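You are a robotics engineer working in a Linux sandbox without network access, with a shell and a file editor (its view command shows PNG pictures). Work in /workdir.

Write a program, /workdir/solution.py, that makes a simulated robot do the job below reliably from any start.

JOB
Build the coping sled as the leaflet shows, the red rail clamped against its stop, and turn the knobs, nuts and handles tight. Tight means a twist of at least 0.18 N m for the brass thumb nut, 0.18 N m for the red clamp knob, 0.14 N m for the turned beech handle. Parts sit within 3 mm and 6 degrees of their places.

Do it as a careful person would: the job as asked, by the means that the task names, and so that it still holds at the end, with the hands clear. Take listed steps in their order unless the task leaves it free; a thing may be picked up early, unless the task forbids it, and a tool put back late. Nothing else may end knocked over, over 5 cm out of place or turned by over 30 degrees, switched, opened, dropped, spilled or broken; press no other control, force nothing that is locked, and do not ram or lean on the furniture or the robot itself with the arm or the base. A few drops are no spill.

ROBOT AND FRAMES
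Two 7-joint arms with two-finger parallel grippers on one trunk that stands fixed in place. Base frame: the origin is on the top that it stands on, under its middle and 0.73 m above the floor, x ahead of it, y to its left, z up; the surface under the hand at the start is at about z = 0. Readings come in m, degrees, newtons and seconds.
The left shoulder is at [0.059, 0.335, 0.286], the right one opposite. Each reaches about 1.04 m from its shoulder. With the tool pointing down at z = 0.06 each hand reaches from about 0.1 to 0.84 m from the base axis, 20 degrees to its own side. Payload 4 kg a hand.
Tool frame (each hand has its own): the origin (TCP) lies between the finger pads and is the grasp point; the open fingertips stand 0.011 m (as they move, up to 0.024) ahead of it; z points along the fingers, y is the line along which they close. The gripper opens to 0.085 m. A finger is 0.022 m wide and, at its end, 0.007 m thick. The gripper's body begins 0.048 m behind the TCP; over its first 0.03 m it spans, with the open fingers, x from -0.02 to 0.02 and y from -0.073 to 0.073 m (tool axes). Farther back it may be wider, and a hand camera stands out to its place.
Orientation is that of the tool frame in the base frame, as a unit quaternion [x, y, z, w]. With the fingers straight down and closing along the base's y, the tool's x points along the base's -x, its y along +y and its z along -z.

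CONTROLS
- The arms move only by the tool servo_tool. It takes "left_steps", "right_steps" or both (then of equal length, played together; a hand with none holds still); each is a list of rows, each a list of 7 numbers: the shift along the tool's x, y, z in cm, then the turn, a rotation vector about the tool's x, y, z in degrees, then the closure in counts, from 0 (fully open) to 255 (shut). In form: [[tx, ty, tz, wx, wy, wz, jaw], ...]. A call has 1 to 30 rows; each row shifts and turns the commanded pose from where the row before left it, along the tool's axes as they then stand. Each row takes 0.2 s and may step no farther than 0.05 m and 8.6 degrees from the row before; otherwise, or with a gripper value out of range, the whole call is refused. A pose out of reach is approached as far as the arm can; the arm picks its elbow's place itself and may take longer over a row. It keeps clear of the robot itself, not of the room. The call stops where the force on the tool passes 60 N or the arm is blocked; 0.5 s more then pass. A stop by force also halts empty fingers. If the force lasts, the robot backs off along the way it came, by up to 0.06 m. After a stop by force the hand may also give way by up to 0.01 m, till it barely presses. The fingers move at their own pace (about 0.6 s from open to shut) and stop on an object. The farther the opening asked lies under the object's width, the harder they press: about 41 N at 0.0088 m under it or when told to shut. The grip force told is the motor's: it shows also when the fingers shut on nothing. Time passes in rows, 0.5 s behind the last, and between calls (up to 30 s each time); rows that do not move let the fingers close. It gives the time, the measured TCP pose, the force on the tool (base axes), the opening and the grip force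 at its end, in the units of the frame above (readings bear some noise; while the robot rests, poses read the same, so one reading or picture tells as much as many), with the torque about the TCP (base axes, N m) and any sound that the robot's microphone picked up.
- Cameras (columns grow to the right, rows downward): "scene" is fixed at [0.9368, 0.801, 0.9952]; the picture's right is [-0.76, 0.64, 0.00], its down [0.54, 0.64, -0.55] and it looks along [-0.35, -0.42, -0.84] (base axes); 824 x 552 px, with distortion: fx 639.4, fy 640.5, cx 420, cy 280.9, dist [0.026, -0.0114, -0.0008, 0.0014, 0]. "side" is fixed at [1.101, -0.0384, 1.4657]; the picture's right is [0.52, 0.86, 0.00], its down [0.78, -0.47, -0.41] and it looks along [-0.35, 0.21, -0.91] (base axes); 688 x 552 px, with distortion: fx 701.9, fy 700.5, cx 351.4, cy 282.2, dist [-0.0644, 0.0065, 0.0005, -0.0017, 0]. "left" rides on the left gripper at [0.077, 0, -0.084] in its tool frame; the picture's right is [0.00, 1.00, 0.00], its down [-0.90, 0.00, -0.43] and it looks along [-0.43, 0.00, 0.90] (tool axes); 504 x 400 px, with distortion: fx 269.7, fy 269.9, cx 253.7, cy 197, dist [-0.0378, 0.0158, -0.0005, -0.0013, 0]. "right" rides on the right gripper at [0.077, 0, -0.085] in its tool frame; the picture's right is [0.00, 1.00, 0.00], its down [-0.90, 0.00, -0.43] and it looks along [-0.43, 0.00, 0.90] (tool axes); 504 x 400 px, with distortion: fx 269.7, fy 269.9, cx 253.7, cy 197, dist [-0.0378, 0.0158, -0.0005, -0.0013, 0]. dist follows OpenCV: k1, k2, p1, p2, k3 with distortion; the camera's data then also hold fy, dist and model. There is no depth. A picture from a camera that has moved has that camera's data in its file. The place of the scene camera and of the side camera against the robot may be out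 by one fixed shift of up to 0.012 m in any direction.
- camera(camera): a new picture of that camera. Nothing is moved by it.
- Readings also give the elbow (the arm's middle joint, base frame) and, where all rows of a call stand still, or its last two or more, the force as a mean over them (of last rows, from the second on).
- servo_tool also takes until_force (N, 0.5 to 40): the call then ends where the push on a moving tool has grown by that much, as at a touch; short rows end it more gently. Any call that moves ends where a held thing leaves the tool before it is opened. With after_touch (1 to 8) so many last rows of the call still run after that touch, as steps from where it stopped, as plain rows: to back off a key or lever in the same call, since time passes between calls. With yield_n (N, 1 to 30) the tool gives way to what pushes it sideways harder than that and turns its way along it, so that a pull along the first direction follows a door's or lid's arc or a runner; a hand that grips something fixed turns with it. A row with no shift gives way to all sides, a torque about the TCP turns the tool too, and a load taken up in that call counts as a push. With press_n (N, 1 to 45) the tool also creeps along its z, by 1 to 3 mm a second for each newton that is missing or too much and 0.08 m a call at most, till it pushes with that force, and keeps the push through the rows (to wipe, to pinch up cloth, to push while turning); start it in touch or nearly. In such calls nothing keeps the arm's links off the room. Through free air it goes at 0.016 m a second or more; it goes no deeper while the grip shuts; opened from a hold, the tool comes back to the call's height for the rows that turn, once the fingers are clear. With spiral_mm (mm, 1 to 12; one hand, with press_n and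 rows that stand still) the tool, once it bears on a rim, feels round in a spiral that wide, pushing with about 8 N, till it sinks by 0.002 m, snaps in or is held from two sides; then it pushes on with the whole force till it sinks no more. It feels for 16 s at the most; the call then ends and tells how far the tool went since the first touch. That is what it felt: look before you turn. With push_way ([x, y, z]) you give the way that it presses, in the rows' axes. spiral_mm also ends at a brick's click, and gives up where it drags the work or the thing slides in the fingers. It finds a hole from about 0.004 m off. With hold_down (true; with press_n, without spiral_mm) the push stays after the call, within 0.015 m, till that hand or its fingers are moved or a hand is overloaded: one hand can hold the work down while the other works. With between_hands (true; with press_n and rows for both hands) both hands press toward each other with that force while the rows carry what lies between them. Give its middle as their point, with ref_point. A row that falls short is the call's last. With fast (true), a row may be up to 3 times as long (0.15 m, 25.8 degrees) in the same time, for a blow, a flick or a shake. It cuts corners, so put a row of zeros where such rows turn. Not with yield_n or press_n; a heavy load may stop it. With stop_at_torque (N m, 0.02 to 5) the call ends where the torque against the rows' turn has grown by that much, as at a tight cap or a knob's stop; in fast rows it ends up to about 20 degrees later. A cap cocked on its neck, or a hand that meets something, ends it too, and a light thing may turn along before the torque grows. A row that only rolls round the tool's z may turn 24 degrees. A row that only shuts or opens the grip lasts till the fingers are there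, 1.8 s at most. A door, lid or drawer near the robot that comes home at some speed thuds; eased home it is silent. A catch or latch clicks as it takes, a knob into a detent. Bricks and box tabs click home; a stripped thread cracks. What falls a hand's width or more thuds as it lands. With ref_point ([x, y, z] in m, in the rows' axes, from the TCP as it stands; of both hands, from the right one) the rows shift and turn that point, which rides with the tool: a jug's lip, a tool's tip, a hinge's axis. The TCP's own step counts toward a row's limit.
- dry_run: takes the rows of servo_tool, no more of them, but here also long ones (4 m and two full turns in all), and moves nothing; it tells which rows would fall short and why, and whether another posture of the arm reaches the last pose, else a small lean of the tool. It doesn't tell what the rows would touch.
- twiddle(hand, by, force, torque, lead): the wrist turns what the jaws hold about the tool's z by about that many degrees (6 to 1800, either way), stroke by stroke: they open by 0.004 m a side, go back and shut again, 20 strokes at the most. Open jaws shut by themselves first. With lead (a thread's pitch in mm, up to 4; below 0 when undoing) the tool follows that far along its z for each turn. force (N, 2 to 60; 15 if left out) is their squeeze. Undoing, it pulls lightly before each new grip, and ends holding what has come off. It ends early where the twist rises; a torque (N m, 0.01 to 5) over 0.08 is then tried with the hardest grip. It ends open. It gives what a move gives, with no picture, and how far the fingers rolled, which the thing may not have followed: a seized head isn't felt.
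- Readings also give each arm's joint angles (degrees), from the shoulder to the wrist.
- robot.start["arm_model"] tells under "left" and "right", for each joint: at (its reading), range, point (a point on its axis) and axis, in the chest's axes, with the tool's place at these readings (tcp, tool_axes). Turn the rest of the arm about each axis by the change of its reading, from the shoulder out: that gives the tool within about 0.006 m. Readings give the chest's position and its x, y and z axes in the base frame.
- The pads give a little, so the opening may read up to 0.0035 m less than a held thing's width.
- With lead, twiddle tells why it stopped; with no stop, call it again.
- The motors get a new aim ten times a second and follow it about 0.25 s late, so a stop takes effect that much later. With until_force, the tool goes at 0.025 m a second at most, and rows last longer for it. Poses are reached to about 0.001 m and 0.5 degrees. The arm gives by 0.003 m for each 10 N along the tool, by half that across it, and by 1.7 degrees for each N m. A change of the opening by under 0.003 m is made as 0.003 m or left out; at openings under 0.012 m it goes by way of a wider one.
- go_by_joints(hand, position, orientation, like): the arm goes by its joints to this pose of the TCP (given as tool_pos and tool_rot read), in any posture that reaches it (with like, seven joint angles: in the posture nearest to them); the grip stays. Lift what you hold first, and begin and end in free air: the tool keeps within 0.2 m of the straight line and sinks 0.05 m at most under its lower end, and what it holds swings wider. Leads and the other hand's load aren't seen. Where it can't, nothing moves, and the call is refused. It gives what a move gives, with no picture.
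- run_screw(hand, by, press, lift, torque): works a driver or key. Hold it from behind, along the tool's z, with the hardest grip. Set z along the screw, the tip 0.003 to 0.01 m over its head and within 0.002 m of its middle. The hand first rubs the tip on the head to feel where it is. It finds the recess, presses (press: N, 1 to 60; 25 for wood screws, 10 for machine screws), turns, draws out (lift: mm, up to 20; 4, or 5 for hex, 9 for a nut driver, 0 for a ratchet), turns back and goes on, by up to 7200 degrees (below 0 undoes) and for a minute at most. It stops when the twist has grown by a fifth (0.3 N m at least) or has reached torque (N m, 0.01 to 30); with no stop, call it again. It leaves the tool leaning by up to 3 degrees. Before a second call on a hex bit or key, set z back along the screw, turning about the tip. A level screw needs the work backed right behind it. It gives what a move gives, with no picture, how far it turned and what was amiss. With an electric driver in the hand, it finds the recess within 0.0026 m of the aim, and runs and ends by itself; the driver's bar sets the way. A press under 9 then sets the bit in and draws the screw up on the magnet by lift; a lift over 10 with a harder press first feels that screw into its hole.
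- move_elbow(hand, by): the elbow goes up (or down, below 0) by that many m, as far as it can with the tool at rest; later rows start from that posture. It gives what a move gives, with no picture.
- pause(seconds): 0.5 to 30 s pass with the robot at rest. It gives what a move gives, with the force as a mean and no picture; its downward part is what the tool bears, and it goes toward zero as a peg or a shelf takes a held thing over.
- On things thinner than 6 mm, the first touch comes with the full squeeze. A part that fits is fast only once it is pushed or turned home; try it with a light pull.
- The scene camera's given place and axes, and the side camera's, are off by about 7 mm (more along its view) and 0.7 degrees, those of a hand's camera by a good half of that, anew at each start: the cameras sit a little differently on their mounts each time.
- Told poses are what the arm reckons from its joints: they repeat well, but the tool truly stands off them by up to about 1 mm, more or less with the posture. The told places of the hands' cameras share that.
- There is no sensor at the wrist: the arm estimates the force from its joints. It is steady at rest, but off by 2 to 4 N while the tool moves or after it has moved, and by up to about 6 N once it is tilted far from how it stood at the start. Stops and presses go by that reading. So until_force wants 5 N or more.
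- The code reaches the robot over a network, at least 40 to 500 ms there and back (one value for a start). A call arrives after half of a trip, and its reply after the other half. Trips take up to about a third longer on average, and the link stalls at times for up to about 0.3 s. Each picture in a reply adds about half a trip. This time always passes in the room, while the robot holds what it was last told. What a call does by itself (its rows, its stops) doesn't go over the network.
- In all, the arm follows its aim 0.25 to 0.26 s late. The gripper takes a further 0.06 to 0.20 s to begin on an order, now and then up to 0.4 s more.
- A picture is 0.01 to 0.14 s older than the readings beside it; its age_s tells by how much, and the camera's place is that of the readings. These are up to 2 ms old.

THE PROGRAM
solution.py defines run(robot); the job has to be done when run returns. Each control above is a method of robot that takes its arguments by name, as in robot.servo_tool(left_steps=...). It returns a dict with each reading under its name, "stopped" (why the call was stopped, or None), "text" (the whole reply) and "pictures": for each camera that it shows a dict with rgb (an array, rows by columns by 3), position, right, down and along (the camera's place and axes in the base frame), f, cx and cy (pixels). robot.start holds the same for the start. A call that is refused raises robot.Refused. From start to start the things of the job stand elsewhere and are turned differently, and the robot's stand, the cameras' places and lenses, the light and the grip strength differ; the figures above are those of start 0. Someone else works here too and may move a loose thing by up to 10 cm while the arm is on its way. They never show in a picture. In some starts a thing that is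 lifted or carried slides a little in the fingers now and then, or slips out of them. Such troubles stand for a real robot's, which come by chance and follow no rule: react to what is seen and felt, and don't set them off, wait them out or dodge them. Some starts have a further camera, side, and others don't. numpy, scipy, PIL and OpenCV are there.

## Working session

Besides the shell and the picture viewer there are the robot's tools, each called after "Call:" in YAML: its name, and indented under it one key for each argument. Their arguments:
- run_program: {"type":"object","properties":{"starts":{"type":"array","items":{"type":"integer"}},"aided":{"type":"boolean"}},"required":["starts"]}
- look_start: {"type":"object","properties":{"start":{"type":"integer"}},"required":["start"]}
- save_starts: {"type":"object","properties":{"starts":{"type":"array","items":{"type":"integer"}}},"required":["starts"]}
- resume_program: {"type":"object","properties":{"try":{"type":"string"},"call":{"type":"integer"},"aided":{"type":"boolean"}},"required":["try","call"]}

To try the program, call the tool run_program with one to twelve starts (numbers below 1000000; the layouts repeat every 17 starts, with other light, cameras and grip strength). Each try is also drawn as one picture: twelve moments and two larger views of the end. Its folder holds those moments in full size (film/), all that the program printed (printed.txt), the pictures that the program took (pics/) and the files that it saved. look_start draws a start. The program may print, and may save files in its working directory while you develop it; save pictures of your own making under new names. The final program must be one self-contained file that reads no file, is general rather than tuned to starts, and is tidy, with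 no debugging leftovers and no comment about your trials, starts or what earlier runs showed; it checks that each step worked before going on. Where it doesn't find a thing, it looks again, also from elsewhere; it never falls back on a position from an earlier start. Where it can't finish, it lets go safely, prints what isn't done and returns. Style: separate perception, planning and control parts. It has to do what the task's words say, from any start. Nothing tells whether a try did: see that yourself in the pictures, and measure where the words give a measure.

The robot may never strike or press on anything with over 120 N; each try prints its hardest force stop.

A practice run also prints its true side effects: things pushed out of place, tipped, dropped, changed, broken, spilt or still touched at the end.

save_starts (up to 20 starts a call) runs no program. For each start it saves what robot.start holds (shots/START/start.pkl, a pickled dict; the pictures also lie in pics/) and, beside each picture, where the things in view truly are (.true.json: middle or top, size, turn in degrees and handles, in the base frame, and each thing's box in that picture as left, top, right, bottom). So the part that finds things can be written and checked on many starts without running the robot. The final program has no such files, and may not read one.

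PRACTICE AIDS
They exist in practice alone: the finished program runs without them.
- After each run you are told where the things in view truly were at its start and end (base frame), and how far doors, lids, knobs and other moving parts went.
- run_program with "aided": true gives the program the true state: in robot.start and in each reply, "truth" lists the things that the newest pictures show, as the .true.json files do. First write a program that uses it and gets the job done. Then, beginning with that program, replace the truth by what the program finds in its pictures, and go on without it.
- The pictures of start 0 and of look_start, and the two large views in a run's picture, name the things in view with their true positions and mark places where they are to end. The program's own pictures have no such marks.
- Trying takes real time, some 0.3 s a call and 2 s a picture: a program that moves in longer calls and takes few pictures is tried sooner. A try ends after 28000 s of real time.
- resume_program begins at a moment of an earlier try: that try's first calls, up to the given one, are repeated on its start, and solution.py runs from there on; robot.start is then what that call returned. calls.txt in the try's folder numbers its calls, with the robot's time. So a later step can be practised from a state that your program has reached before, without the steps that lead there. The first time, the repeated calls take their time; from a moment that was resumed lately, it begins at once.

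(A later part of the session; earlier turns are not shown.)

```bash
cd /workdir; cat src/26_scene.py src/24_search.py
```

```text
BEYOND = Thing("the rest of the bench", Shape().add_block((100, 850), (-600, -380), (0, 60))
               .add_block((100, 400), (-600, -560), (0, 280)), Pose())


TELLING = 25  # outline points that a view has to show of the sled to tell where it is


class Scene:
    """What is known of the things on the bench."""

    def __init__(self):
        self.things = []
        self.rng = np.random.default_rng(0)

    def named(self, *names):
        return [thing for thing in self.things if thing.name in names]

    def besides(self, thing):
        return [other for other in self.things if other is not thing]

    @property
    def base(self):
        return self.named("base")[0]

    @property
    def mats(self):
        return self.named("pin mat", "block mat")

    @property
    def boards(self):
        return self.named("base") + self.mats

    @property
    def loose(self):
        return [thing for thing in self.things if thing.kind.form != "board" and not thing.place]

    @property
    def built(self):
        return [thing for thing in self.things if thing.place]

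    @property
    def open_places(self):
        return [place for place in LEAFLET if all(thing.place is not place for thing in self.things)]

    @property
    def unsecured(self):
        """The parts that are built in but that nothing holds yet."""
        clamped = all(bar.place for bar in self.named("bar"))
        return [part for part in self.named("backer", "rail", "peg") if part.place and not clamped]

    def on_base(self, thing):
        return self.base.pose.inverse() @ thing.pose

    def part_at(self, place):
        """A part that lies in this place, or sits on its thread, and isn't yet taken as built in."""
        parts = [(part, self.on_base(part)) for part in self.loose if part.name == place.name]
        return next((part for part, pose in parts if place.seats(pose) or place.threads(pose)), None)

    def missing(self, load=None):
        held = [load.name] if load else []
        counts = {name: kind.count - len(self.named(name)) - held.count(name) for name, kind in KINDS.items()}
        return {name: count for name, count in counts.items() if count > 0}

    def relief(self, without=None):
        return Relief(self.besides(without) + [BEYOND])

    def ground(self):
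        """What a loose thing may lie on."""
        return Relief(self.boards + [t for t in self.things if t.place and t.kind.form == "block"], True)

    def learn(self, views):
        """Calibrates the cameras on the first views of the bench and finds everything in them.
        Tells whether the base and the mats were there."""
        mounts = list({id(view.mount): view.mount for view in views}.values())
        for mount in mounts:
            own = [view for view in views if view.mount is mount]
            align_with_fingers(own, self.rng)
            mount.cast = colour_cast(own)
        for reaches in ((6, 5, 4, 3, 2), (3, 2)):
            self.things = find_boards(views, KIT_AREA, self.rng)
            adjust(views, {board: on_bench(board.pose) for board in self.things}, self.things, reaches, mounts)
        if len(self.boards) < 3:
            return False
        self.things.append(find_leaflet(views, self.things, self.rng))
        self.search(views, KIT_AREA)
        priors = {board: on_bench(board.pose) for board in self.boards}
        adjust(views, priors | {part: near(part.pose, 10, 0.02) for part in self.loose}, self.things, (2, 1.5), mounts)
        self.settle(self.loose)
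        return True

    def search(self, views, area, load=None):
        """Looks in the views for the parts that are missing: first for plain cases, then also on top of others."""
        for thorough in (False, True):
            for name, count in self.missing(load).items():
                if KINDS[name].form != "board":
                    known = self.things + [view.load for view in views if view.load]
                    grounds = [self.ground(), Relief(self.things)] if thorough else [self.ground()]
                    self.things += find_all(name, count, views, known, grounds, area, self.rng, thorough)

    def settle(self, parts):
        """Sets parts that were seen to stand all but upright, on the ground or on a thread, exactly so."""
        ground = self.ground()
        for part in parts:
            upright = UP * np.sign(part.pose.axis[2])
            within = 4 if part.kind.form == "round" and part.name != "peg" else 1.5
            if angle_between(part.pose.axis, upright) < within:
                part.pose = Pose(swing(part.pose.axis, upright) @ part.pose.R, part.pose.t)
                above = part.corners[:, 2].min() - ground.height(part.pose.t)
                if abs(above) < 0.0015:
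                    part.pose = part.pose.shifted(-above * UP)
        for place in self.open_places[:1]:
            part = self.part_at(place)
            if place.pitch and part in parts:
                part.pose = self.base.pose @ place.upright(self.on_base(part), part.pose.t[2])

    def move_base(self, pose):
        self.base.pose = pose
        for thing in self.things:
            if thing.on_base:
                thing.pose = pose @ thing.on_base

    def find_sled(self, views, reach):
        """The base with all that is built in as one thing, close to where it was or else anywhere within reach;
        and the other things."""
        shape, members = Shape(), [self.base] + self.built
        for thing in members:
            shape.include(thing.shape, self.on_base(thing), 5 if thing.place else 1)
        sled, others = replace(self.base, shape=shape), [thing for thing in self.things if thing not in members]
        found = fit(sled, views, others, on_bench(sled.pose, 2, 0.004), (9, 6, 4, 3, 2))
        judge(found, views, others)
        if found.exposed < TELLING:
            return found.at(sled.pose), others
        if found.score < 0.55:
            far = find_level(sled, (reach, reach), 30, views, others, self.rng)
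            found = far if far.exposed > TELLING and far.score > max(found.score + 0.15, 0.45) else found
        return found, others

    def follow(self, views, reach, part=None, prior=resting):
        """Follows the sled and a part in new views, and finds where the arm truly stood for each.
        Tells whether both show where they are now thought to be."""
        sled, others = self.find_sled(views, reach)
        self.move_base(sled.pose)
        priors = {mat: on_bench(mat.pose, 0.1, 0.0003) for mat in self.mats} | {sled: on_bench(sled.pose, 1, 0.002)}
        if part:
            priors[part], part.on_base = prior(part), None
            part.pose = fit(part, views, neighbours(part, self.things), priors[part], (7, 5, 3)).pose
        adjust(views, priors, [sled] + others, (3, 2, 2, 1.5))
        self.move_base(sled.pose)
        self.base.score, self.base.exposed = sled.score, sled.exposed  #DEBUG
        if part:
            judge(part, views, neighbours(part, self.things))
        return (sled.exposed < TELLING or sled.margin > 0) and (not part or part.margin > 0)

    def seen_again(self, part, views, least=2):
        """A part fitted anew to the views that show it well, if there are enough of them."""
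        others = neighbours(part, self.things)
        showing = [view for view in best_views(views, part, 5) if shown_share(part, view, others) > 0.5]
        if len(showing) < least:
            return None
        seen = fit(part, showing, others, near(part.pose, (1, 1, 10) if part.place else 10, 0.01))
        judge(seen, showing, others)
        return seen

    def backer_miss(self, place, view):
        """How far a view shows the backer's hole for a peg to stand aside of the base's hole, if it does."""
        seen = place.name == "peg" and self.seen_again(self.named("backer")[0], [view], 1)
        if not seen or seen.score < 0.6:
            return None
        misses = seen.pose(np.outer((-21, 21), NORTH) * MM) - self.base.pose(place.pose.t)
        return min(misses * (1, 1, 0), key=np.linalg.norm)

    def out_of_place(self, parts, views, least=2):
        """Those of the built-in parts that the views show to have left their places."""
        sights = [(part, self.seen_again(part, views, least)) for part in parts]
        return [part for part, seen in sights
                if seen and (seen.margin < -0.1 or not part.place.seats(self.on_base(seen)))]

    def seek_on_stud(self, place, views):
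        """Looks for a missing part at its place, at any height on the way down."""
        kind, seat = KINDS[place.name], self.base.pose @ place.pose
        trials, yaws = [], (0, 20, 40) if kind.lobes == 6 else (0,)
        for height, yaw in itertools.product(np.arange(0, place.travel + 1, 4), yaws):
            guess = Thing(place.name, kind.shape, seat.turned(UP, yaw).shifted(height * MM * UP))
            self.things.append(guess)
            trials.append(self.seen_again(guess, views))
            self.things.pop()
        found = [part for part in trials if part and part.score > 0.44 and
                 not any(overlaps(part, other) for other in self.loose)]
        self.things += sorted(found, key=lambda part: -part.score)[:1]

    def review(self, views, area, load=None):
        """Checks all that new views show, and looks in the area for whatever is no longer where it was."""
        self.follow(views, 0.12)
        for part in self.out_of_place(self.unsecured, views):
            part.place = part.on_base = None
        doubtful = []
        for part in self.loose:
            in_area = all(low - 0.02 < at < high + 0.02 for at, (low, high) in zip(part.pose.t, area))
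            seen = in_area and self.seen_again(part, views)
            if seen and seen.score < part.kind.clear_score - 0.05:
                self.things.remove(part)
                doubtful += [part] * int(seen.margin > 0)
            elif seen:
                part.pose, part.score, part.on_base = seen.pose, seen.score, None
        for place in self.open_places[:1]:
            if place.name in self.missing(load):
                self.seek_on_stud(place, views)
        self.search(views, area, load)
        for part in doubtful:
            if part.name in self.missing(load) and not any(overlaps(part, other) for other in self.loose):
                self.things.append(part)
        self.settle([part for part in self.loose if not part.on_base])


KIT_AREA = ((0.30, 0.78), (-0.37, 0.80))  # where the kit is laid out, along x and y
BENCH_AREA = ((0.15, 0.78), (-0.37, 0.80))  # where a part may roll to


def best_views(views, thing, count):
    """The views that show a thing largest and most fully."""
    points = thing.pose(thing.shape.core)
    merit = [view.cells(view.project(points))[2].mean() ** 2 / np.linalg.norm(view.pose.t - thing.pose.t)
             for view in views]
    return [views[k] for k in np.argsort(merit)[::-1][:count] if merit[k] > 0.25 * max(merit) > 0]


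def rough_scores(kind, poses, views, blur, rng):
    """How well each of many poses agrees with edges and colour in the views."""
    core = kind.shape.core.astype(np.float32)
    edge_sum, edge_count, colour_sum, colour_count = np.zeros((4, len(poses.t)))
    for view in views:
        camera = view.pose
        turned = (camera.R.T @ poses.R).transpose(0, 2, 1).astype(np.float32)
        origin = camera.local(poses.t)[:, None].astype(np.float32)
        points, tangents, weight = kind.shape.sample(100, rng).outline(-(turned @ origin[:, 0, :, None])[..., 0])
        points, tangents = points @ turned + origin, tangents @ turned
        run = tangents[..., :2] * points[..., 2:] - points[..., :2] * tangents[..., 2:]
        direction = np.rint(np.arctan2(run[..., 1], run[..., 0]) * (EDGE_DIRECTIONS / np.pi)).astype(np.int32)
        rows, columns, shown = view.cells(view.pixels(points))
        distance = view.edge_distances[direction % EDGE_DIRECTIONS, rows, columns] / np.float32(4 * blur)
        edge_sum += (weight * shown / (1 + distance ** 2)).sum(1)
        edge_count += (weight * (0.3 + 0.7 * shown)).sum(1)
        rows, columns, shown = view.cells(view.pixels(core @ turned + origin))
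        colour_sum += (view.colour(kind.colour)[rows, columns] * shown).sum(1) / 255
        colour_count += shown.sum(1)
    colour_weight = 0.2 if kind.colour == "metal" else 0.25 * blur
    return edge_sum / (edge_count + 5) + colour_weight * colour_sum / (colour_count + 5)


def evolve(poses, score, spreads, blurs, rng, families=12, children=14):
    """The best few poses, best first, after the best of a crowd have bred for some generations."""
    for generation, blur in enumerate(blurs):
        scores = score(poses, blur)
        if generation == 0:
            best = np.argsort(-scores)[:families]
        else:
            best = scores.reshape(families, children).argmax(1) + np.arange(families) * children
        parents = poses[best[np.argsort(-scores[best])]]
        steps = rng.normal(size=(families, children, 6)) * blur @ spreads
        steps[:, 0] = 0
        poses = parents[np.repeat(np.arange(families), children)].nudged(steps.reshape(-1, 6))
    return [parents[k] for k in range(families)]


def align_with_fingers(views, rng):
    """A first measure of where one hand's camera sits, from where its own fingers show in all its views."""
    first, mount = views[0], views[0].mount
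    outline = find_edges(first.fingers, first, [], 2)
    points, across = first.told.local(outline.points), outline.gradients @ first.told.R
    direction = np.rint((np.arctan2(across[:, 1], across[:, 0]) / np.pi + 0.5) * EDGE_DIRECTIONS).astype(int)
    distances = np.median([view.edge_distances for view in views], axis=0) / 4

    def agreement(errors, blur):
        pixels = first.pixels((points - errors.t[:, None]) @ errors.R).clip(0, np.subtract(first.size[::-1], 1))
        columns, rows = np.moveaxis(np.rint(pixels).astype(int), -1, 0)
        return 1 / (1 + (distances[direction % EDGE_DIRECTIONS, rows, columns] / blur) ** 2) @ outline.expected

    spreads = np.array([0.003, 0.003, 0.003, 0.004, 0.004, 0.007])
    mount.error = evolve(Pose().nudged(rng.normal(0, spreads, (20000, 6))), agreement,
                         np.diag(spreads * np.repeat([0.3, 0.05], 3)), (3, 2.5, 2, 2, 1.5, 1.5, 1, 1), rng, 80, 30)[0]
    adjust(views, {}, [], (2, 1.5, 1.5), [mount])


def resting_poses(kind, spot, ground, count, rng):
    """Random poses in which a thing might rest near a spot."""
    if kind.form == "round":
        tilt = rng.choice([0, 180, 90, kind.lying, -1], count, p=[0.2, 0.1, 0.2, 0.25, 0.25])
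        tilt = np.where(tilt < 0, np.degrees(np.arccos(rng.uniform(-1, 1, count))), tilt)
        spin = np.where(np.isin(tilt, (90, kind.lying)), 30, rng.uniform(0, 360, count))
    elif kind.form == "block":
        tilt = rng.choice([0, 90, -1], count, p=[0.6, 0.1, 0.3])
        spin = np.where(tilt == 90, 0, rng.uniform(0, 360, count))
        tilt = np.where(tilt < 0, rng.uniform(0, 25, count), tilt)
    else:
        tilt = spin = np.zeros(count)
    rotations = Rotation.from_euler("ZYZ", np.c_[rng.uniform(0, 360, count), tilt, spin], degrees=True).as_matrix()
    shifts = np.c_[spot[:2] + rng.normal(0, 0.002 + 0.12 * kind.shape.radius, (count, 2)), np.zeros(count)]
    if kind.form != "board":
        under = ground.height(shifts + rng.normal(0, 0.003, (count, 3)))
        shifts -= (rotations @ kind.shape.solids[0].centre) * (1, 1, 0)
        shifts[:, 2] = under - (kind.shape.corners @ rotations[:, 2].T).min(0)
        shifts[:, 2] += (rng.random(count) < 0.3) * rng.uniform(0, 0.012, count)
        shifts[:, 2] -= ~np.isin(tilt, (0, 90, 180)) * rng.random(count) * under.clip(0, 0.009)
        if not ground.plates_only:
            skin = kind.shape.skin @ rotations.swapaxes(1, 2) + shifts[:, None]
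            shifts[::2, 2] += ground.lift(skin[::2], 1, 0)
    return Pose(rotations, shifts)


def same_pose(kind, a, b, shift, degrees):
    axis = 2 if kind.form == "round" else 1
    apart = angle_between(a.R[:, axis], b.R[:, axis])
    if kind.either_way_up:
        apart = min(apart, 180 - apart)
    return np.linalg.norm(a.t - b.t) < shift and apart < degrees


def neighbours(thing, things):
    return [other for other in things if other is not thing and
            np.linalg.norm(other.pose.t - thing.pose.t) < other.shape.radius + thing.shape.radius + 0.06]


def weigh(thing, views, others, ground):
    """Judges a find, which counts for little where it is all but hidden or sunk into the ground."""
    judge(thing, views, others)
    if thing.kind.form != "board":
        lowest = thing.corners[np.argsort(thing.corners[:, 2])[:8]]
        sunk = thing.name != "peg" and 0.003 < np.median(ground.height(lowest) - lowest[:, 2]) < 0.012
        shown = max(shown_share(thing, view, others) for view in views)
        thing.score *= min(shown / 0.3, 1) * (0.6 if sunk else 1)
    return (thing.score - 0.3) * thing.exposed


def find_near(name, spot, views, known, ground, rng, effort=1):
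    """The best fitting pose of a kind of thing near a spot: a crowd of poses evolves, and its best are fitted."""
    kind = KINDS[name]
    guess = Thing(name, kind.shape, Pose(t=spot))
    views, others, size = best_views(views, guess, 5), neighbours(guess, known), kind.shape.radius
    if len(views) < 2:
        return guess
    free = np.array([0, 0, 1, 1, 1, 0] if kind.form == "board" else [0.6, 0.6, 1, 1, 1, 0.7])
    crowd = evolve(resting_poses(kind, spot, ground, 900 * effort, rng),
                   lambda poses, blur: rough_scores(kind, poses, views, blur, rng),
                   np.diag(free * 0.0005 * np.repeat([1 / size, 1], 3)),
                   (8, 8, 5, 4, 3, 2, 2, 1.5) if size > 0.055 else (4, 3, 3, 2, 2, 1.5, 1.5), rng, 12 * effort)
    starts = []
    for pose in crowd:
        if len(starts) < 2 + effort and not any(same_pose(kind, pose, other, 0.004, 20) for other in starts):
            starts.append(pose)
    if kind.form == "board":
        starts += [starts[0].turned(UP, yaw) for yaw in (90, 180, 270)]
    found = [fit(guess.at(pose), views, others, on_bench(pose) if kind.form == "board" else None,
                 (8, 5, 3, 2, 1.5) if size > 0.055 else (3, 2, 2, 1.5)) for pose in starts]
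    best = max(found, key=lambda thing: weigh(thing, views, others, ground))
    if kind.form == "round" and not kind.either_way_up:
        centre = kind.shape.solids[0].centre * (name != "handle")
        flipped = fit(best.at(best.pose @ Pose(turn(EAST, 180), 2 * centre)), views, others, None, (3, 2, 2, 1.5))
        best = max((best, flipped), key=lambda thing: weigh(thing, views, others, ground))
    if kind.either_way_up and best.pose.tilt > 90:
        best.pose = best.pose.turned(NORTH, 180)
    return best


def find_level(guess, shifts, degrees, views, others, rng):
    """A board anywhere within so far (along x and y) and so many degrees of a guess."""
    steps = rng.uniform(-1, 1, (6000, 6)) * (0, 0, np.radians(degrees), *shifts, 0)
    kind = replace(guess.kind, shape=guess.shape)
    crowd = evolve(guess.pose.nudged(steps), lambda poses, blur: rough_scores(kind, poses, views, blur, rng),
                   np.diag([0, 0, 0.004, 0.0015, 0.0015, 0]), (6, 5, 4, 4, 3, 3, 2, 2, 1.5), rng, 30, 20)
    found = [fit(guess.at(pose), views, others, on_bench(pose)) for pose in [guess.pose] + crowd[:5]]
    return max(found, key=lambda thing: judge(thing, views, others))


def find_leaflet(views, boards, rng):
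    """The leaflet behind the boards. Its long lines also fit when it is slid along its foot, so that is tried."""
    behind = Thing("leaflet", KINDS["leaflet"].shape, Pose(t=(KIT_AREA[0][0] + 0.05, 0.15, 0)))
    found = find_level(behind, (0.1, 0.35), 25, views, boards, rng)
    slid = [found.at(found.pose @ Pose(t=NORTH * shift * MM)) for shift in range(-100, 101, 2)]
    best = max(slid, key=lambda thing: judge(thing, views, boards))
    return find_level(best, (0.015, 0.015), 5, views, boards, rng)


def likely_spots(name, views, known, ground, area, by_colour):
    """Places in the area where the views agree on the thing's colour, or on edges, that no known thing explains."""
    kind = KINDS[name]
    step = 0.006 if kind.form == "board" else 0.003
    xs, ys = np.meshgrid(np.arange(*area[0], step), np.arange(*area[1], step), indexing="ij")
    grid = np.dstack([xs, ys, np.zeros_like(xs)])
    extent = np.ptp(kind.shape.solids[0].corners, axis=0)
    heights = {0.008} if kind.form == "board" else {min(extent) / 2, kind.height / 2 + kind.shape.solids[0].centre[2]}
    if name in ("washer", "visor", "pillar"):
        heights.add(kind.height + 0.008 * (name != "pillar"))
    floor = ground.height(grid, 0 if ground.plates_only else int(kind.shape.radius / MM / 3))
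    points = grid + (floor + np.array(sorted(heights))[:, None, None])[..., None] * UP
    total, seen = np.zeros((2,) + points.shape[:-1])
    for view in views:
        explained = np.zeros(view.size, bool)
        for thing in (thing for thing in known if ground.plates_only or thing.name == "leaflet"):
            plate = thing.kind.form == "board" and thing.name != "leaflet" and kind.form != "board"
            explained |= view.silhouette(thing.pose, thing.shape.solids[int(plate):], 2)
        signs = view.colour(kind.colour) / 255 if by_colour else view.edge_distances.min(0) < 14
        rows, columns, shown = view.cells(view.project(points))
        weight = (shown & ~explained[rows, columns]) * 0.08 / ((points - view.pose.t) ** 2).sum(-1)
        total += weight * signs[rows, columns]
        seen += weight
    blur = 0.28 * np.sqrt(extent[0] * extent[1]) / step
    merit = np.max([cv2.GaussianBlur(share, (0, 0), blur) for share in total / (seen + 0.7)], axis=0)
    peaks = np.argwhere((merit == ndimage.maximum_filter(merit, 7)) & (merit > 0.03))
    return [grid[cell] + UP * (floor[cell] + 0.012) for cell in sorted(map(tuple, peaks), key=lambda c: -merit[c])]


def promising(name, spots, views, ground, rng):
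    """The spots in the order of a quick trial of poses at each."""
    kind = KINDS[name]

    def trial(spot):
        close = best_views(views, Thing(name, kind.shape, Pose(t=spot)), 4)
        return rough_scores(kind, resting_poses(kind, spot, ground, 400, rng), close, 2.5, rng).max()

    return sorted(spots, key=trial, reverse=True)


def overlaps(thing, other):
    """Whether two finds claim the same space."""
    return any((b.distance(a.pose(a.shape.core)) < 0).mean() > 0.25 for a, b in ((thing, other), (other, thing)))


def spots_to_try(name, wanted, views, known, grounds, area, rng, thorough):
    """Where a thing may lie, likeliest first, each spot with the ground that it would rest on there."""
    for ground in grounds:
        spots = likely_spots(name, views, known, ground, area, True)[:12 if thorough else wanted + 3]
        if thorough:
            more = spots[wanted:] + likely_spots(name, views, known, ground, area, False)[:30]
            spots[wanted:] = promising(name, more, views, ground, rng)[:5]
        yield from ((spot, ground) for spot in spots)


def find_all(name, wanted, views, known, grounds, area, rng, thorough):
    """Up to so many things of a kind in the area, besides the known ones. Only a thorough search gives weak finds."""
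    kind, found, clear = KINDS[name], [], []
    for spot, ground in spots_to_try(name, wanted, views, known, grounds, area, rng, thorough):
        if any(thing.distance(spot[None])[0] < 0.004 for thing in clear):
            continue
        thing = find_near(name, spot, views, known, ground, rng, 2 if thorough else 1)
        if thing.score > kind.clear_score - 0.15 * thorough and not any(overlaps(thing, other) for other in known):
            if all(thing.score > other.score for other in found if overlaps(thing, other)):
                found = [other for other in found if not overlaps(thing, other)] + [thing]
        clear = [thing for thing in found if thing.score > kind.clear_score]
        if len(clear) >= wanted:
            break
    return sorted(found, key=lambda thing: -thing.score)[:wanted]


def find_boards(views, area, rng):
    """The base and the two mats, each at the likeliest of the places that have its colour."""
    boards, bench = [], Relief([], True)
    for name in ("base", "pin mat", "block mat"):
        found = [find_near(name, spot, views, boards, bench, rng)
                 for spot in likely_spots(name, views, boards, bench, area, True)[:3]]
        found = [thing for thing in found if thing.score > 0.2 and not any(overlaps(thing, b) for b in boards)]
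        boards += sorted(found, key=lambda thing: -thing.score)[:1]
    return boards
```

```bash
cd /workdir; cat src/30_routes.py src/32_grips.py src/34_plans.py
```

```text
# ======================================================================================================================
# Planning
# ======================================================================================================================

SHOULDERS = {"left": np.array([0.06, 0.33, 0.286]), "right": np.array([0.06, -0.33, 0.286])}
UPPER_ARM, FOREARM, WRIST = 0.4208, 0.3143, 0.3095
ROLL_LIMIT = 155  # degrees that the last joint may be planned to turn either way
ROW_SHIFT, ROW_TURN = 0.045, 8.3  # the longest step of a row
CARRY_HEIGHT = 0.095  # over every part that stands on a mat


class Posture:
    """How an arm stands, elbow up, for a tool pose or an array of them."""

    def __init__(self, hand, tool):
        self.shoulder, self.tool, self.wrist = SHOULDERS[hand], tool, tool.t - WRIST * tool.axis
        self.reach = np.linalg.norm(self.wrist - self.shoulder, axis=-1)
        along = unit(self.wrist - self.shoulder)
        side = unit(np.cross(UP, along))
        cosine = (UPPER_ARM ** 2 + self.reach ** 2 - FOREARM ** 2) / (2 * UPPER_ARM * self.reach)
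        cosine = cosine.clip(-1, 1)[..., None]
        self.elbow = self.shoulder + UPPER_ARM * (cosine * along + np.sqrt(1 - cosine ** 2) * np.cross(along, side))
        forearm = unit(self.wrist - self.elbow)
        hinge = unit(np.cross(forearm, tool.axis))
        self.twist = signed_angle(side, hinge, forearm)
        self.bend = angle_between(forearm, tool.axis)
        self.roll = signed_angle(hinge, tool.R[..., 1] * -1, tool.axis)

    def strain(self, roll=None):
        """0 for an easy posture, 1 at the limit of reach or of a joint."""
        roll = self.roll if roll is None else roll
        return np.max([(self.reach - 0.67) / 0.053, (0.34 - self.reach) / 0.08, (25 - self.bend) / 13,
                       (self.bend - 97) / 15, (np.abs(self.twist) - 70) / 50,
                       (np.abs(roll) - ROLL_LIMIT + 40) / 40], axis=0).clip(0)

    def lift(self, relief):
        """How far the arm's links have to rise to clear the things."""
        joints = (self.tool.t - 0.25 * self.tool.axis, self.wrist, self.elbow, self.shoulder)
        points = np.concatenate([np.linspace(a, b, 8, axis=-2) for a, b in zip(joints, joints[1:])], axis=-2)
        return (relief.ball_height(points, 7) - points[..., 2]).max(-1)


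def sweep(start, end, full_turns=0, shift=ROW_SHIFT):
    """Poses a row apart along a straight line, the tool's axis swinging the shortest way while it rolls."""
    tipped = swing(start.axis, end.axis)
    tip = Rotation.from_matrix(tipped).as_rotvec()
    roll = np.radians(heading((tipped @ start.R).T @ end.R[:, 0]) + 360 * full_turns)
    rows = max(np.linalg.norm(end.t - start.t) / shift, np.degrees(np.hypot(np.linalg.norm(tip), roll)) / ROW_TURN)
    shares = np.linspace(0, 1, int(rows) + 2)[1:, None]
    return Pose(Rotation.from_rotvec(shares * tip).as_matrix() @ start.R @
                Rotation.from_rotvec(shares * roll * UP).as_matrix(), start.t + shares * (end.t - start.t))


def path_strain(hand, path, roll):
    posture = Posture(hand, path)
    return posture.strain(np.unwrap(np.r_[roll, posture.roll], period=360)[1:]).max()


def route(hand, start, end, roll):
    """The easiest way between two tool poses for an arm whose last joint stands at roll: straight, or by way of an
    upright pose."""
    middle = (start.t + end.t) / 2
    upright = pointing_down(middle, heading(middle - SHOULDERS[hand]))
    paths = [sweep(start, end, turns) for turns in (0, -1, 1)]
    paths += [stacked([sweep(start, upright, first), sweep(upright, end, second)])
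              for first, second in itertools.product((0, -1, 1), repeat=2)]
    return min(paths, key=lambda path: max(path_strain(hand, path, roll), 0.8) + 0.005 * len(path.t))


def clear_heights(hand, path, relief, load):
    """How high the TCP has to be at each pose for the hand, the arm and the load to pass over everything."""
    points = np.vstack([group[::3] for group, _ in hand_points(0.06)] + ([load.pose(load.shape.skin)] if load else []))
    points = points @ path.R.swapaxes(-1, -2) + path.t[:, None]
    lift = np.max([relief.lift(points, 25, 0.012), CARRY_HEIGHT - points[..., 2].min(-1),
                   Posture(hand, path).lift(relief)], axis=0)
    return path.t[:, 2] + lift


def raised(pose, height):
    """The pose, lifted to this height if it is lower."""
    return pose.shifted(np.maximum(height - pose.t[..., 2], 0)[..., None] * UP)


def flight(hand, start, end, roll, relief, load):
    """Poses from over the start to over the end, as low as is clear of everything."""
    start, end = raised(start, 0.11), raised(end, 0.11)
    path = stacked([start, route(hand, start, end, roll)])
    return raised(path, ndimage.maximum_filter1d(clear_heights(hand, path, relief, load), 3))


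MOST_TILT, MOST_SLOPE = 63, 24  # degrees: of the fingers from upright, of the line between them from level
MOST_CROSSING = 0.65  # how far a hand may go from its shoulder toward the other arm's side
TAKE_ROOM = ((0.008, 4, 0.0), (0.005, 2, 0.3), (0.003, 1, 0.9))  # gap beside each pad, margin round it (mm), cost
LEAVE_ROOM = ((0.004, 4, 0.0), (0.003, 2, 0.3), (0.002, 1, 0.9))


@dataclass
class Goal:
    """Where a part may be set down: any of these poses, each at its cost."""
    poses: Pose
    drop: float = 0.0
    costs: np.ndarray = 0.0
    place: Place = None  # none for a rest on the way
    base: Pose = None  # where the sled's base stood when the poses were worked out

    @property
    def screwed(self):
        return bool(self.place and self.place.pitch)


@dataclass
class Move:
    """One taking and setting down of a part."""
    cost: float
    hand: str
    part: Thing
    start: Pose  # the part's pose
    grip: Pose  # the tool's pose in the part's frame
    width: float
    take_gap: float
    goal: Goal
    end: Pose
    leave_gap: float
    drop: float


def alike(kind, pose):
    """The poses in which a part fills the same space as in this one."""
    if kind.rolls and 5 < pose.tilt < 175:
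        pose = pose.turned(UP, signed_angle(pose.R[:, 0], np.cross(UP, pose.axis), pose.axis))
    ends = [pose, pose.turned(EAST, 180)] if kind.either_way_up else [pose]
    return stacked([end.turned(UP, 360 * k / kind.lobes) for end in ends for k in range(kind.lobes)])


def width_across(kind, across):
    return round(np.ptp(kind.shape.corners[:, across]), 4)


@functools.lru_cache(None)
def grips(name, across, lean):
    """Ways to pinch a part across one of its axes with the fingers leaning so far: its width there, and the tool's
    poses in the part's frame with their costs."""
    frame, width = swing(NORTH, np.eye(3)[across]), width_across(KINDS[name], across)
    corners = KINDS[name].shape.corners @ frame
    sides = [corners[side * corners[:, 1] > width / 2 - 0.0004] for side in (-1, 1)]
    left, _, low = np.max([side.min(0) for side in sides], axis=0)
    right, _, high = np.min([side.max(0) for side in sides], axis=0)
    face = np.array(list(itertools.product(np.linspace(left, right, int((right - left) / 0.003) + 1), [0],
                                           np.linspace(low, high, 12))))
    step, count = (0.006, min(int(right / 0.006), 9)) if right > 0.015 else (0.0025, 5)
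    tips = np.array(list(itertools.product(step * np.arange(-count, count + 1), [0],
                                           np.arange(max(low - 0.009, high - 0.03), high + 0.008, 0.00125))))
    R = turn(NORTH, lean) @ turn(EAST, 180)
    sideways, _, ahead = np.moveaxis((face - tips[:, None]) @ R, -1, 0)
    covered = (np.min([PAD[0] / 2 - np.abs(sideways), -ahead, ahead + PAD[2]], axis=0) / 0.002).clip(0, 1) + 1e-9
    hold = covered.mean(1) * (high - low) * max((right - left) / PAD[0], 1)
    ideal = min(high - low, 0.014)
    aside, depth, middle = ((covered * value).sum(1) / covered.sum(1) for value in (sideways, -ahead, face[:, 0]))
    costs = 1.5 * (1 - hold / ideal).clip(0) + 20 * np.abs(aside) + 8 * depth + 150 * middle ** 2
    firm = hold > max(0.35 * ideal, 0.002)
    places = (tips[firm] - fingertip(width) * R[:, 2]) @ frame.T
    return width, Pose(np.tile(frame @ R, (len(places), 1, 1)), places), costs[firm]


def needed_lift(relief, tools, width, margin):
    """For tool poses that differ by small shifts: how far each has to rise for the hand to clear the things."""
    lift = np.full(len(tools.t), -1.0)
    low, high = tools.t.min(0), tools.t.max(0)
    spread = 30 * int(np.ceil(((high - low)[:2].max() / 2 / MM + 10) / 30))
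    for points, more in hand_points(round(width, 4)):
        points, gap = points @ tools.R[0].T, (1 + more) * MM
        points = points[relief.height(points + (low + high) / 2, spread) + gap > points[:, 2] + low[2]]
        if len(points):
            lift = np.maximum(lift, relief.lift(tools.t[:, None] + points, margin + more, gap))
    return lift


def arm_costs(hand, tools, relief, tilt_weight, roll_room=0):
    """What it costs an arm to stand at each tool pose and to hover over it; infinite where it can't."""
    low, high = Posture(hand, tools), Posture(hand, raised(tools, 0.15))
    strain = np.max([low.strain(), high.strain(), low.strain(np.abs(low.roll) + roll_room)], axis=0)
    tilt, slope = 180 - tools.tilt, np.abs(90 - angle_between(tools.R[..., 1], UP))
    costs = strain ** 2 + tilt_weight * (tilt / 45) ** 2 + (slope / 25) ** 2 + np.abs(low.roll) / 1500
    own_side = np.all([(spot[..., 1] - SHOULDERS[hand][1]) * np.sign(-SHOULDERS[hand][1]) < MOST_CROSSING
                       for spot in (tools.t, low.wrist)], axis=0)
    possible = own_side & (strain < 1) & (tilt < MOST_TILT) & (slope < MOST_SLOPE) & (low.lift(relief) < 0)
    return np.where(possible, costs, np.inf)


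def best_ends(poses, pose_costs, tools, costs, width, reliefs, rooms, drop):
    """For each grip (a tool pose in the part's frame, with its cost so far): the cheapest of the part's poses in
    which the hand has room, as its cost, its index, the gap to open by and the height to let go at."""
    best = np.full((4, len(costs)), np.inf)
    shut_relief, open_relief = reliefs
    for index in np.argsort(pose_costs):
        for gap, margin, room_cost in rooms:
            cost = costs + pose_costs[index] + room_cost
            tried = np.flatnonzero((cost < best[0]) & (cost < best[0].min() + 1.2))
            if len(tried) and width + 2 * gap <= FULL_OPENING + 0.001:
                placed = poses[index] @ tools[tried]
                lift = np.maximum(needed_lift(shut_relief, placed, width, margin),
                                  needed_lift(open_relief, placed, width + 2 * gap, margin)).clip(0)
                cost = np.where(lift <= drop, cost[tried] + 60 * lift, np.inf)
                better = cost < best[0, tried]
                best[:, tried[better]] = np.array(np.broadcast_arrays(cost, index, gap, lift))[:, better]
    return best


def best_move(thing, goal, around, with_it, limit=np.inf):
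    """The cheapest way under the limit to take a part and set it at a goal, given the relief without and with it."""
    kind, starts, options = thing.kind, alike(thing.kind, thing.pose), []
    axes = [across for across in range(kind.rolls, 3) if width_across(kind, across) < FULL_OPENING - 0.006]
    for across, lean in itertools.product(axes, [0] if goal.screwed else range(-180, 180, 15)):
        width, tools, costs = grips(thing.name, across, lean)
        costs = costs + 1.5 * (across == 2)
        if goal.screwed:
            on_axis = (np.hypot(*tools.t[:, :2].T) < 1e-6) & (across == 1)
            tools, costs = tools[on_axis], costs[on_axis]
        for hand in SHOULDERS if len(costs) else ():
            typical = tools[costs.argmin()]
            taking = arm_costs(hand, starts @ typical, with_it, 0.6)
            setting = arm_costs(hand, goal.poses @ typical, around, 1.0, 100 * goal.screwed) + goal.costs
            setting += thing.failed_by.count(hand) * bool(goal.place)
            options.append((costs.min() + taking.min() + setting.min(), hand, width, tools, costs, taking, setting))
    found = None
    for least, hand, width, tools, costs, taking, setting in sorted(options, key=lambda option: option[0]):
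        if least >= limit:
            break
        take = best_ends(starts, taking, tools, costs, width, (around, with_it), TAKE_ROOM, 0)
        leave = best_ends(goal.poses, setting, tools, take[0], width, (around, around), LEAVE_ROOM, goal.drop)
        for k in np.argsort(leave[0])[:20]:
            if leave[0, k] < limit:
                start, end = starts[int(take[1, k])], goal.poses[int(leave[1, k])]
                if np.isfinite(arm_costs(hand, stacked([start, end]) @ tools[k], around, 0)).all():
                    limit = leave[0, k]
                    found = Move(limit, hand, thing, start, tools[k], width, take[2, k], goal, end, *leave[2:, k])
    return found


def place_goal(place, base):
    kind = KINDS[place.name]
    count = 24 if kind.form == "round" else 2
    poses = stacked([(base.pose @ place.pose).turned(UP, 360 * k / count) for k in range(count)])
    return Goal(poses, place.drop * MM, place=place, base=base.pose)


def free_spots(thing, scene, relief, away):
    """Flat spots within the mats' span and their costs. The best are roomy, within the left arm's reach and, for a
    part that may roll, well in from the bench's ends."""
    mats = np.vstack([mat.corners for mat in scene.mats])
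    xs = np.arange(mats[:, 0].min() + 0.03, mats[:, 0].max() - 0.05, 0.008)
    ys = np.arange(mats[:, 1].min(), mats[:, 1].max() + 0.06, 0.008)
    spots = np.array(list(itertools.product(xs, ys, [0.0])))
    spots[:, 2] = relief.height(spots)
    distance = np.linalg.norm(spots - thing.pose.t, axis=1)
    costs = sum(8 * (relief.height(spots, margin) - spots[:, 2]).clip(0, 0.03) for margin in (30, 45, 60, 90))
    costs = costs + 1.5 * distance + 3 * (0.5 - spots[:, 0]).clip(0) + 8 * (spots[:, 0] - 0.62).clip(0)
    costs += 30 * (np.linalg.norm((spots - SHOULDERS["left"])[:, :2], axis=1) - 0.64).clip(0)
    costs += 4 * thing.kind.rolls * (np.linalg.norm(spots - scene.base.pose.t, axis=1) - 0.28).clip(0)
    usable = (spots[:, 2] < (MAT_TOP + 0.5) * MM) & (distance > away)
    return spots[usable], costs[usable]


def rest_goal(thing, tilt, scene, relief, away=0.0):
    """Poses in which a part can be set down at a tilt on free ground, to be taken anew."""
    kind = thing.kind
    spins = (0, 90, 180, 270) if 0 < tilt < 180 else (0,)
    turns = [turn(UP, yaw) @ turn(NORTH, tilt) @ turn(UP, spin) for yaw in range(0, 360, 30) for spin in spins]
    spots, spot_costs = free_spots(thing, scene, relief, away)
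    footprint = np.vstack([kind.shape.skin, kind.shape.skin + 0.008 * unit(kind.shape.skin)])
    poses, costs, chosen = [], [], []
    for k in np.argsort(spot_costs):
        if len(chosen) < 4 and all(np.linalg.norm(spots[k] - other) > 0.04 for other in chosen):
            level = [R for R in turns if np.ptp(relief.height(spots[k] + footprint @ R.T)) < 0.0005]
            chosen += [spots[k]] * (len(level) > len(turns) / 4)
            poses += [Pose(R, spots[k] - UP * (kind.shape.corners @ R[2]).min()) for R in level]
            costs += [spot_costs[k]] * len(level)
    poses = stacked(poses)
    if tilt == 0:
        return Goal(poses, 0.001, np.array(costs))
    from_top = Pose([turn(UP, heading(axis)) @ turn(NORTH, 225) for axis in poses.axis], poses.t)
    return Goal(poses, 0.011, costs + 2 * arm_costs("left", from_top, relief, 0))


def plan_for(thing, place, scene, limit):
    """The next move that brings a part toward its place: straight there, or to a rest from which that is easier."""
    around, with_it, kind = scene.relief(thing), scene.relief(), thing.kind
    found = None
    if not place.pitch or thing.pose.tilt < 8:
        found = best_move(thing, place_goal(place, scene.base), around, with_it, limit)
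    rests = [(0, 1.5)] if thing.name != "peg" else []
    rests += [(tilt, 6.0) for tilt in {kind.lying, 90} if kind.form == "round"]
    for tilt, still_to_do in rests:
        still_to_do += thing.rests * (abs(thing.pose.tilt - tilt) < 35)
        limit = found.cost if found else limit
        if still_to_do + 0.5 < limit:
            goal = rest_goal(thing, tilt, scene, around)
            found = best_move(thing, replace(goal, costs=goal.costs + still_to_do), around, with_it, limit) or found
    return found


def plan_hold(part, place, scene):
    """The move that takes hold of a part on its thread, to screw it on from there."""
    goal = Goal(alike(part.kind, part.pose), place=place, base=scene.base.pose)
    move = best_move(part, goal, scene.relief(part), scene.relief())
    return move and replace(move, start=move.end)


def plan_clearing(parts, scene):
    """The move that takes the nearest thing that can be taken away from around some parts."""
    def gap(thing):
        return min(part.distance(thing.pose(thing.shape.skin)).min() for part in parts)

    for thing in sorted((thing for thing in scene.loose if thing not in parts), key=gap):
        if gap(thing) < 0.05 and thing.rests < 3:
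            around = scene.relief(thing)
            for tilt in (0, thing.kind.lying) if thing.name != "peg" else (thing.kind.lying,):
                move = best_move(thing, rest_goal(thing, tilt, scene, around, 0.1), around, scene.relief())
                if move:
                    return move
    return None


def plan(place, scene):
    """The best next move toward filling a place, if there is any."""
    parts, found = [part for part in scene.loose if part.name == place.name], None
    for part in parts:
        found = plan_for(part, place, scene, found.cost if found else np.inf) or found
    return found or parts and plan_clearing(parts, scene)


def looks_at(spot, hand, relief):
    """Upright tool poses from which a hand's camera sees a spot from different sides, well off anything tall."""
    looks = []
    for yaw, aside in ((90, 0.04), (0, 0.01), (-90, 0.04), (180, -0.03)):
        over = np.r_[np.clip(spot[0], 0.28, 0.66), spot[1], 0.17] + turn(UP, yaw) @ (aside, 0, 0)
        poses = stacked([pointing_down(over + x * EAST, yaw) for x in sorted(np.arange(-0.1, 0.2, 0.02), key=abs)])
        free = (arm_costs(hand, poses, relief, 0) < 1) & (relief.height(poses.t, 170) < 0.15)
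        looks += [poses[k] for k in np.flatnonzero(free)[:1]]
    return looks
```

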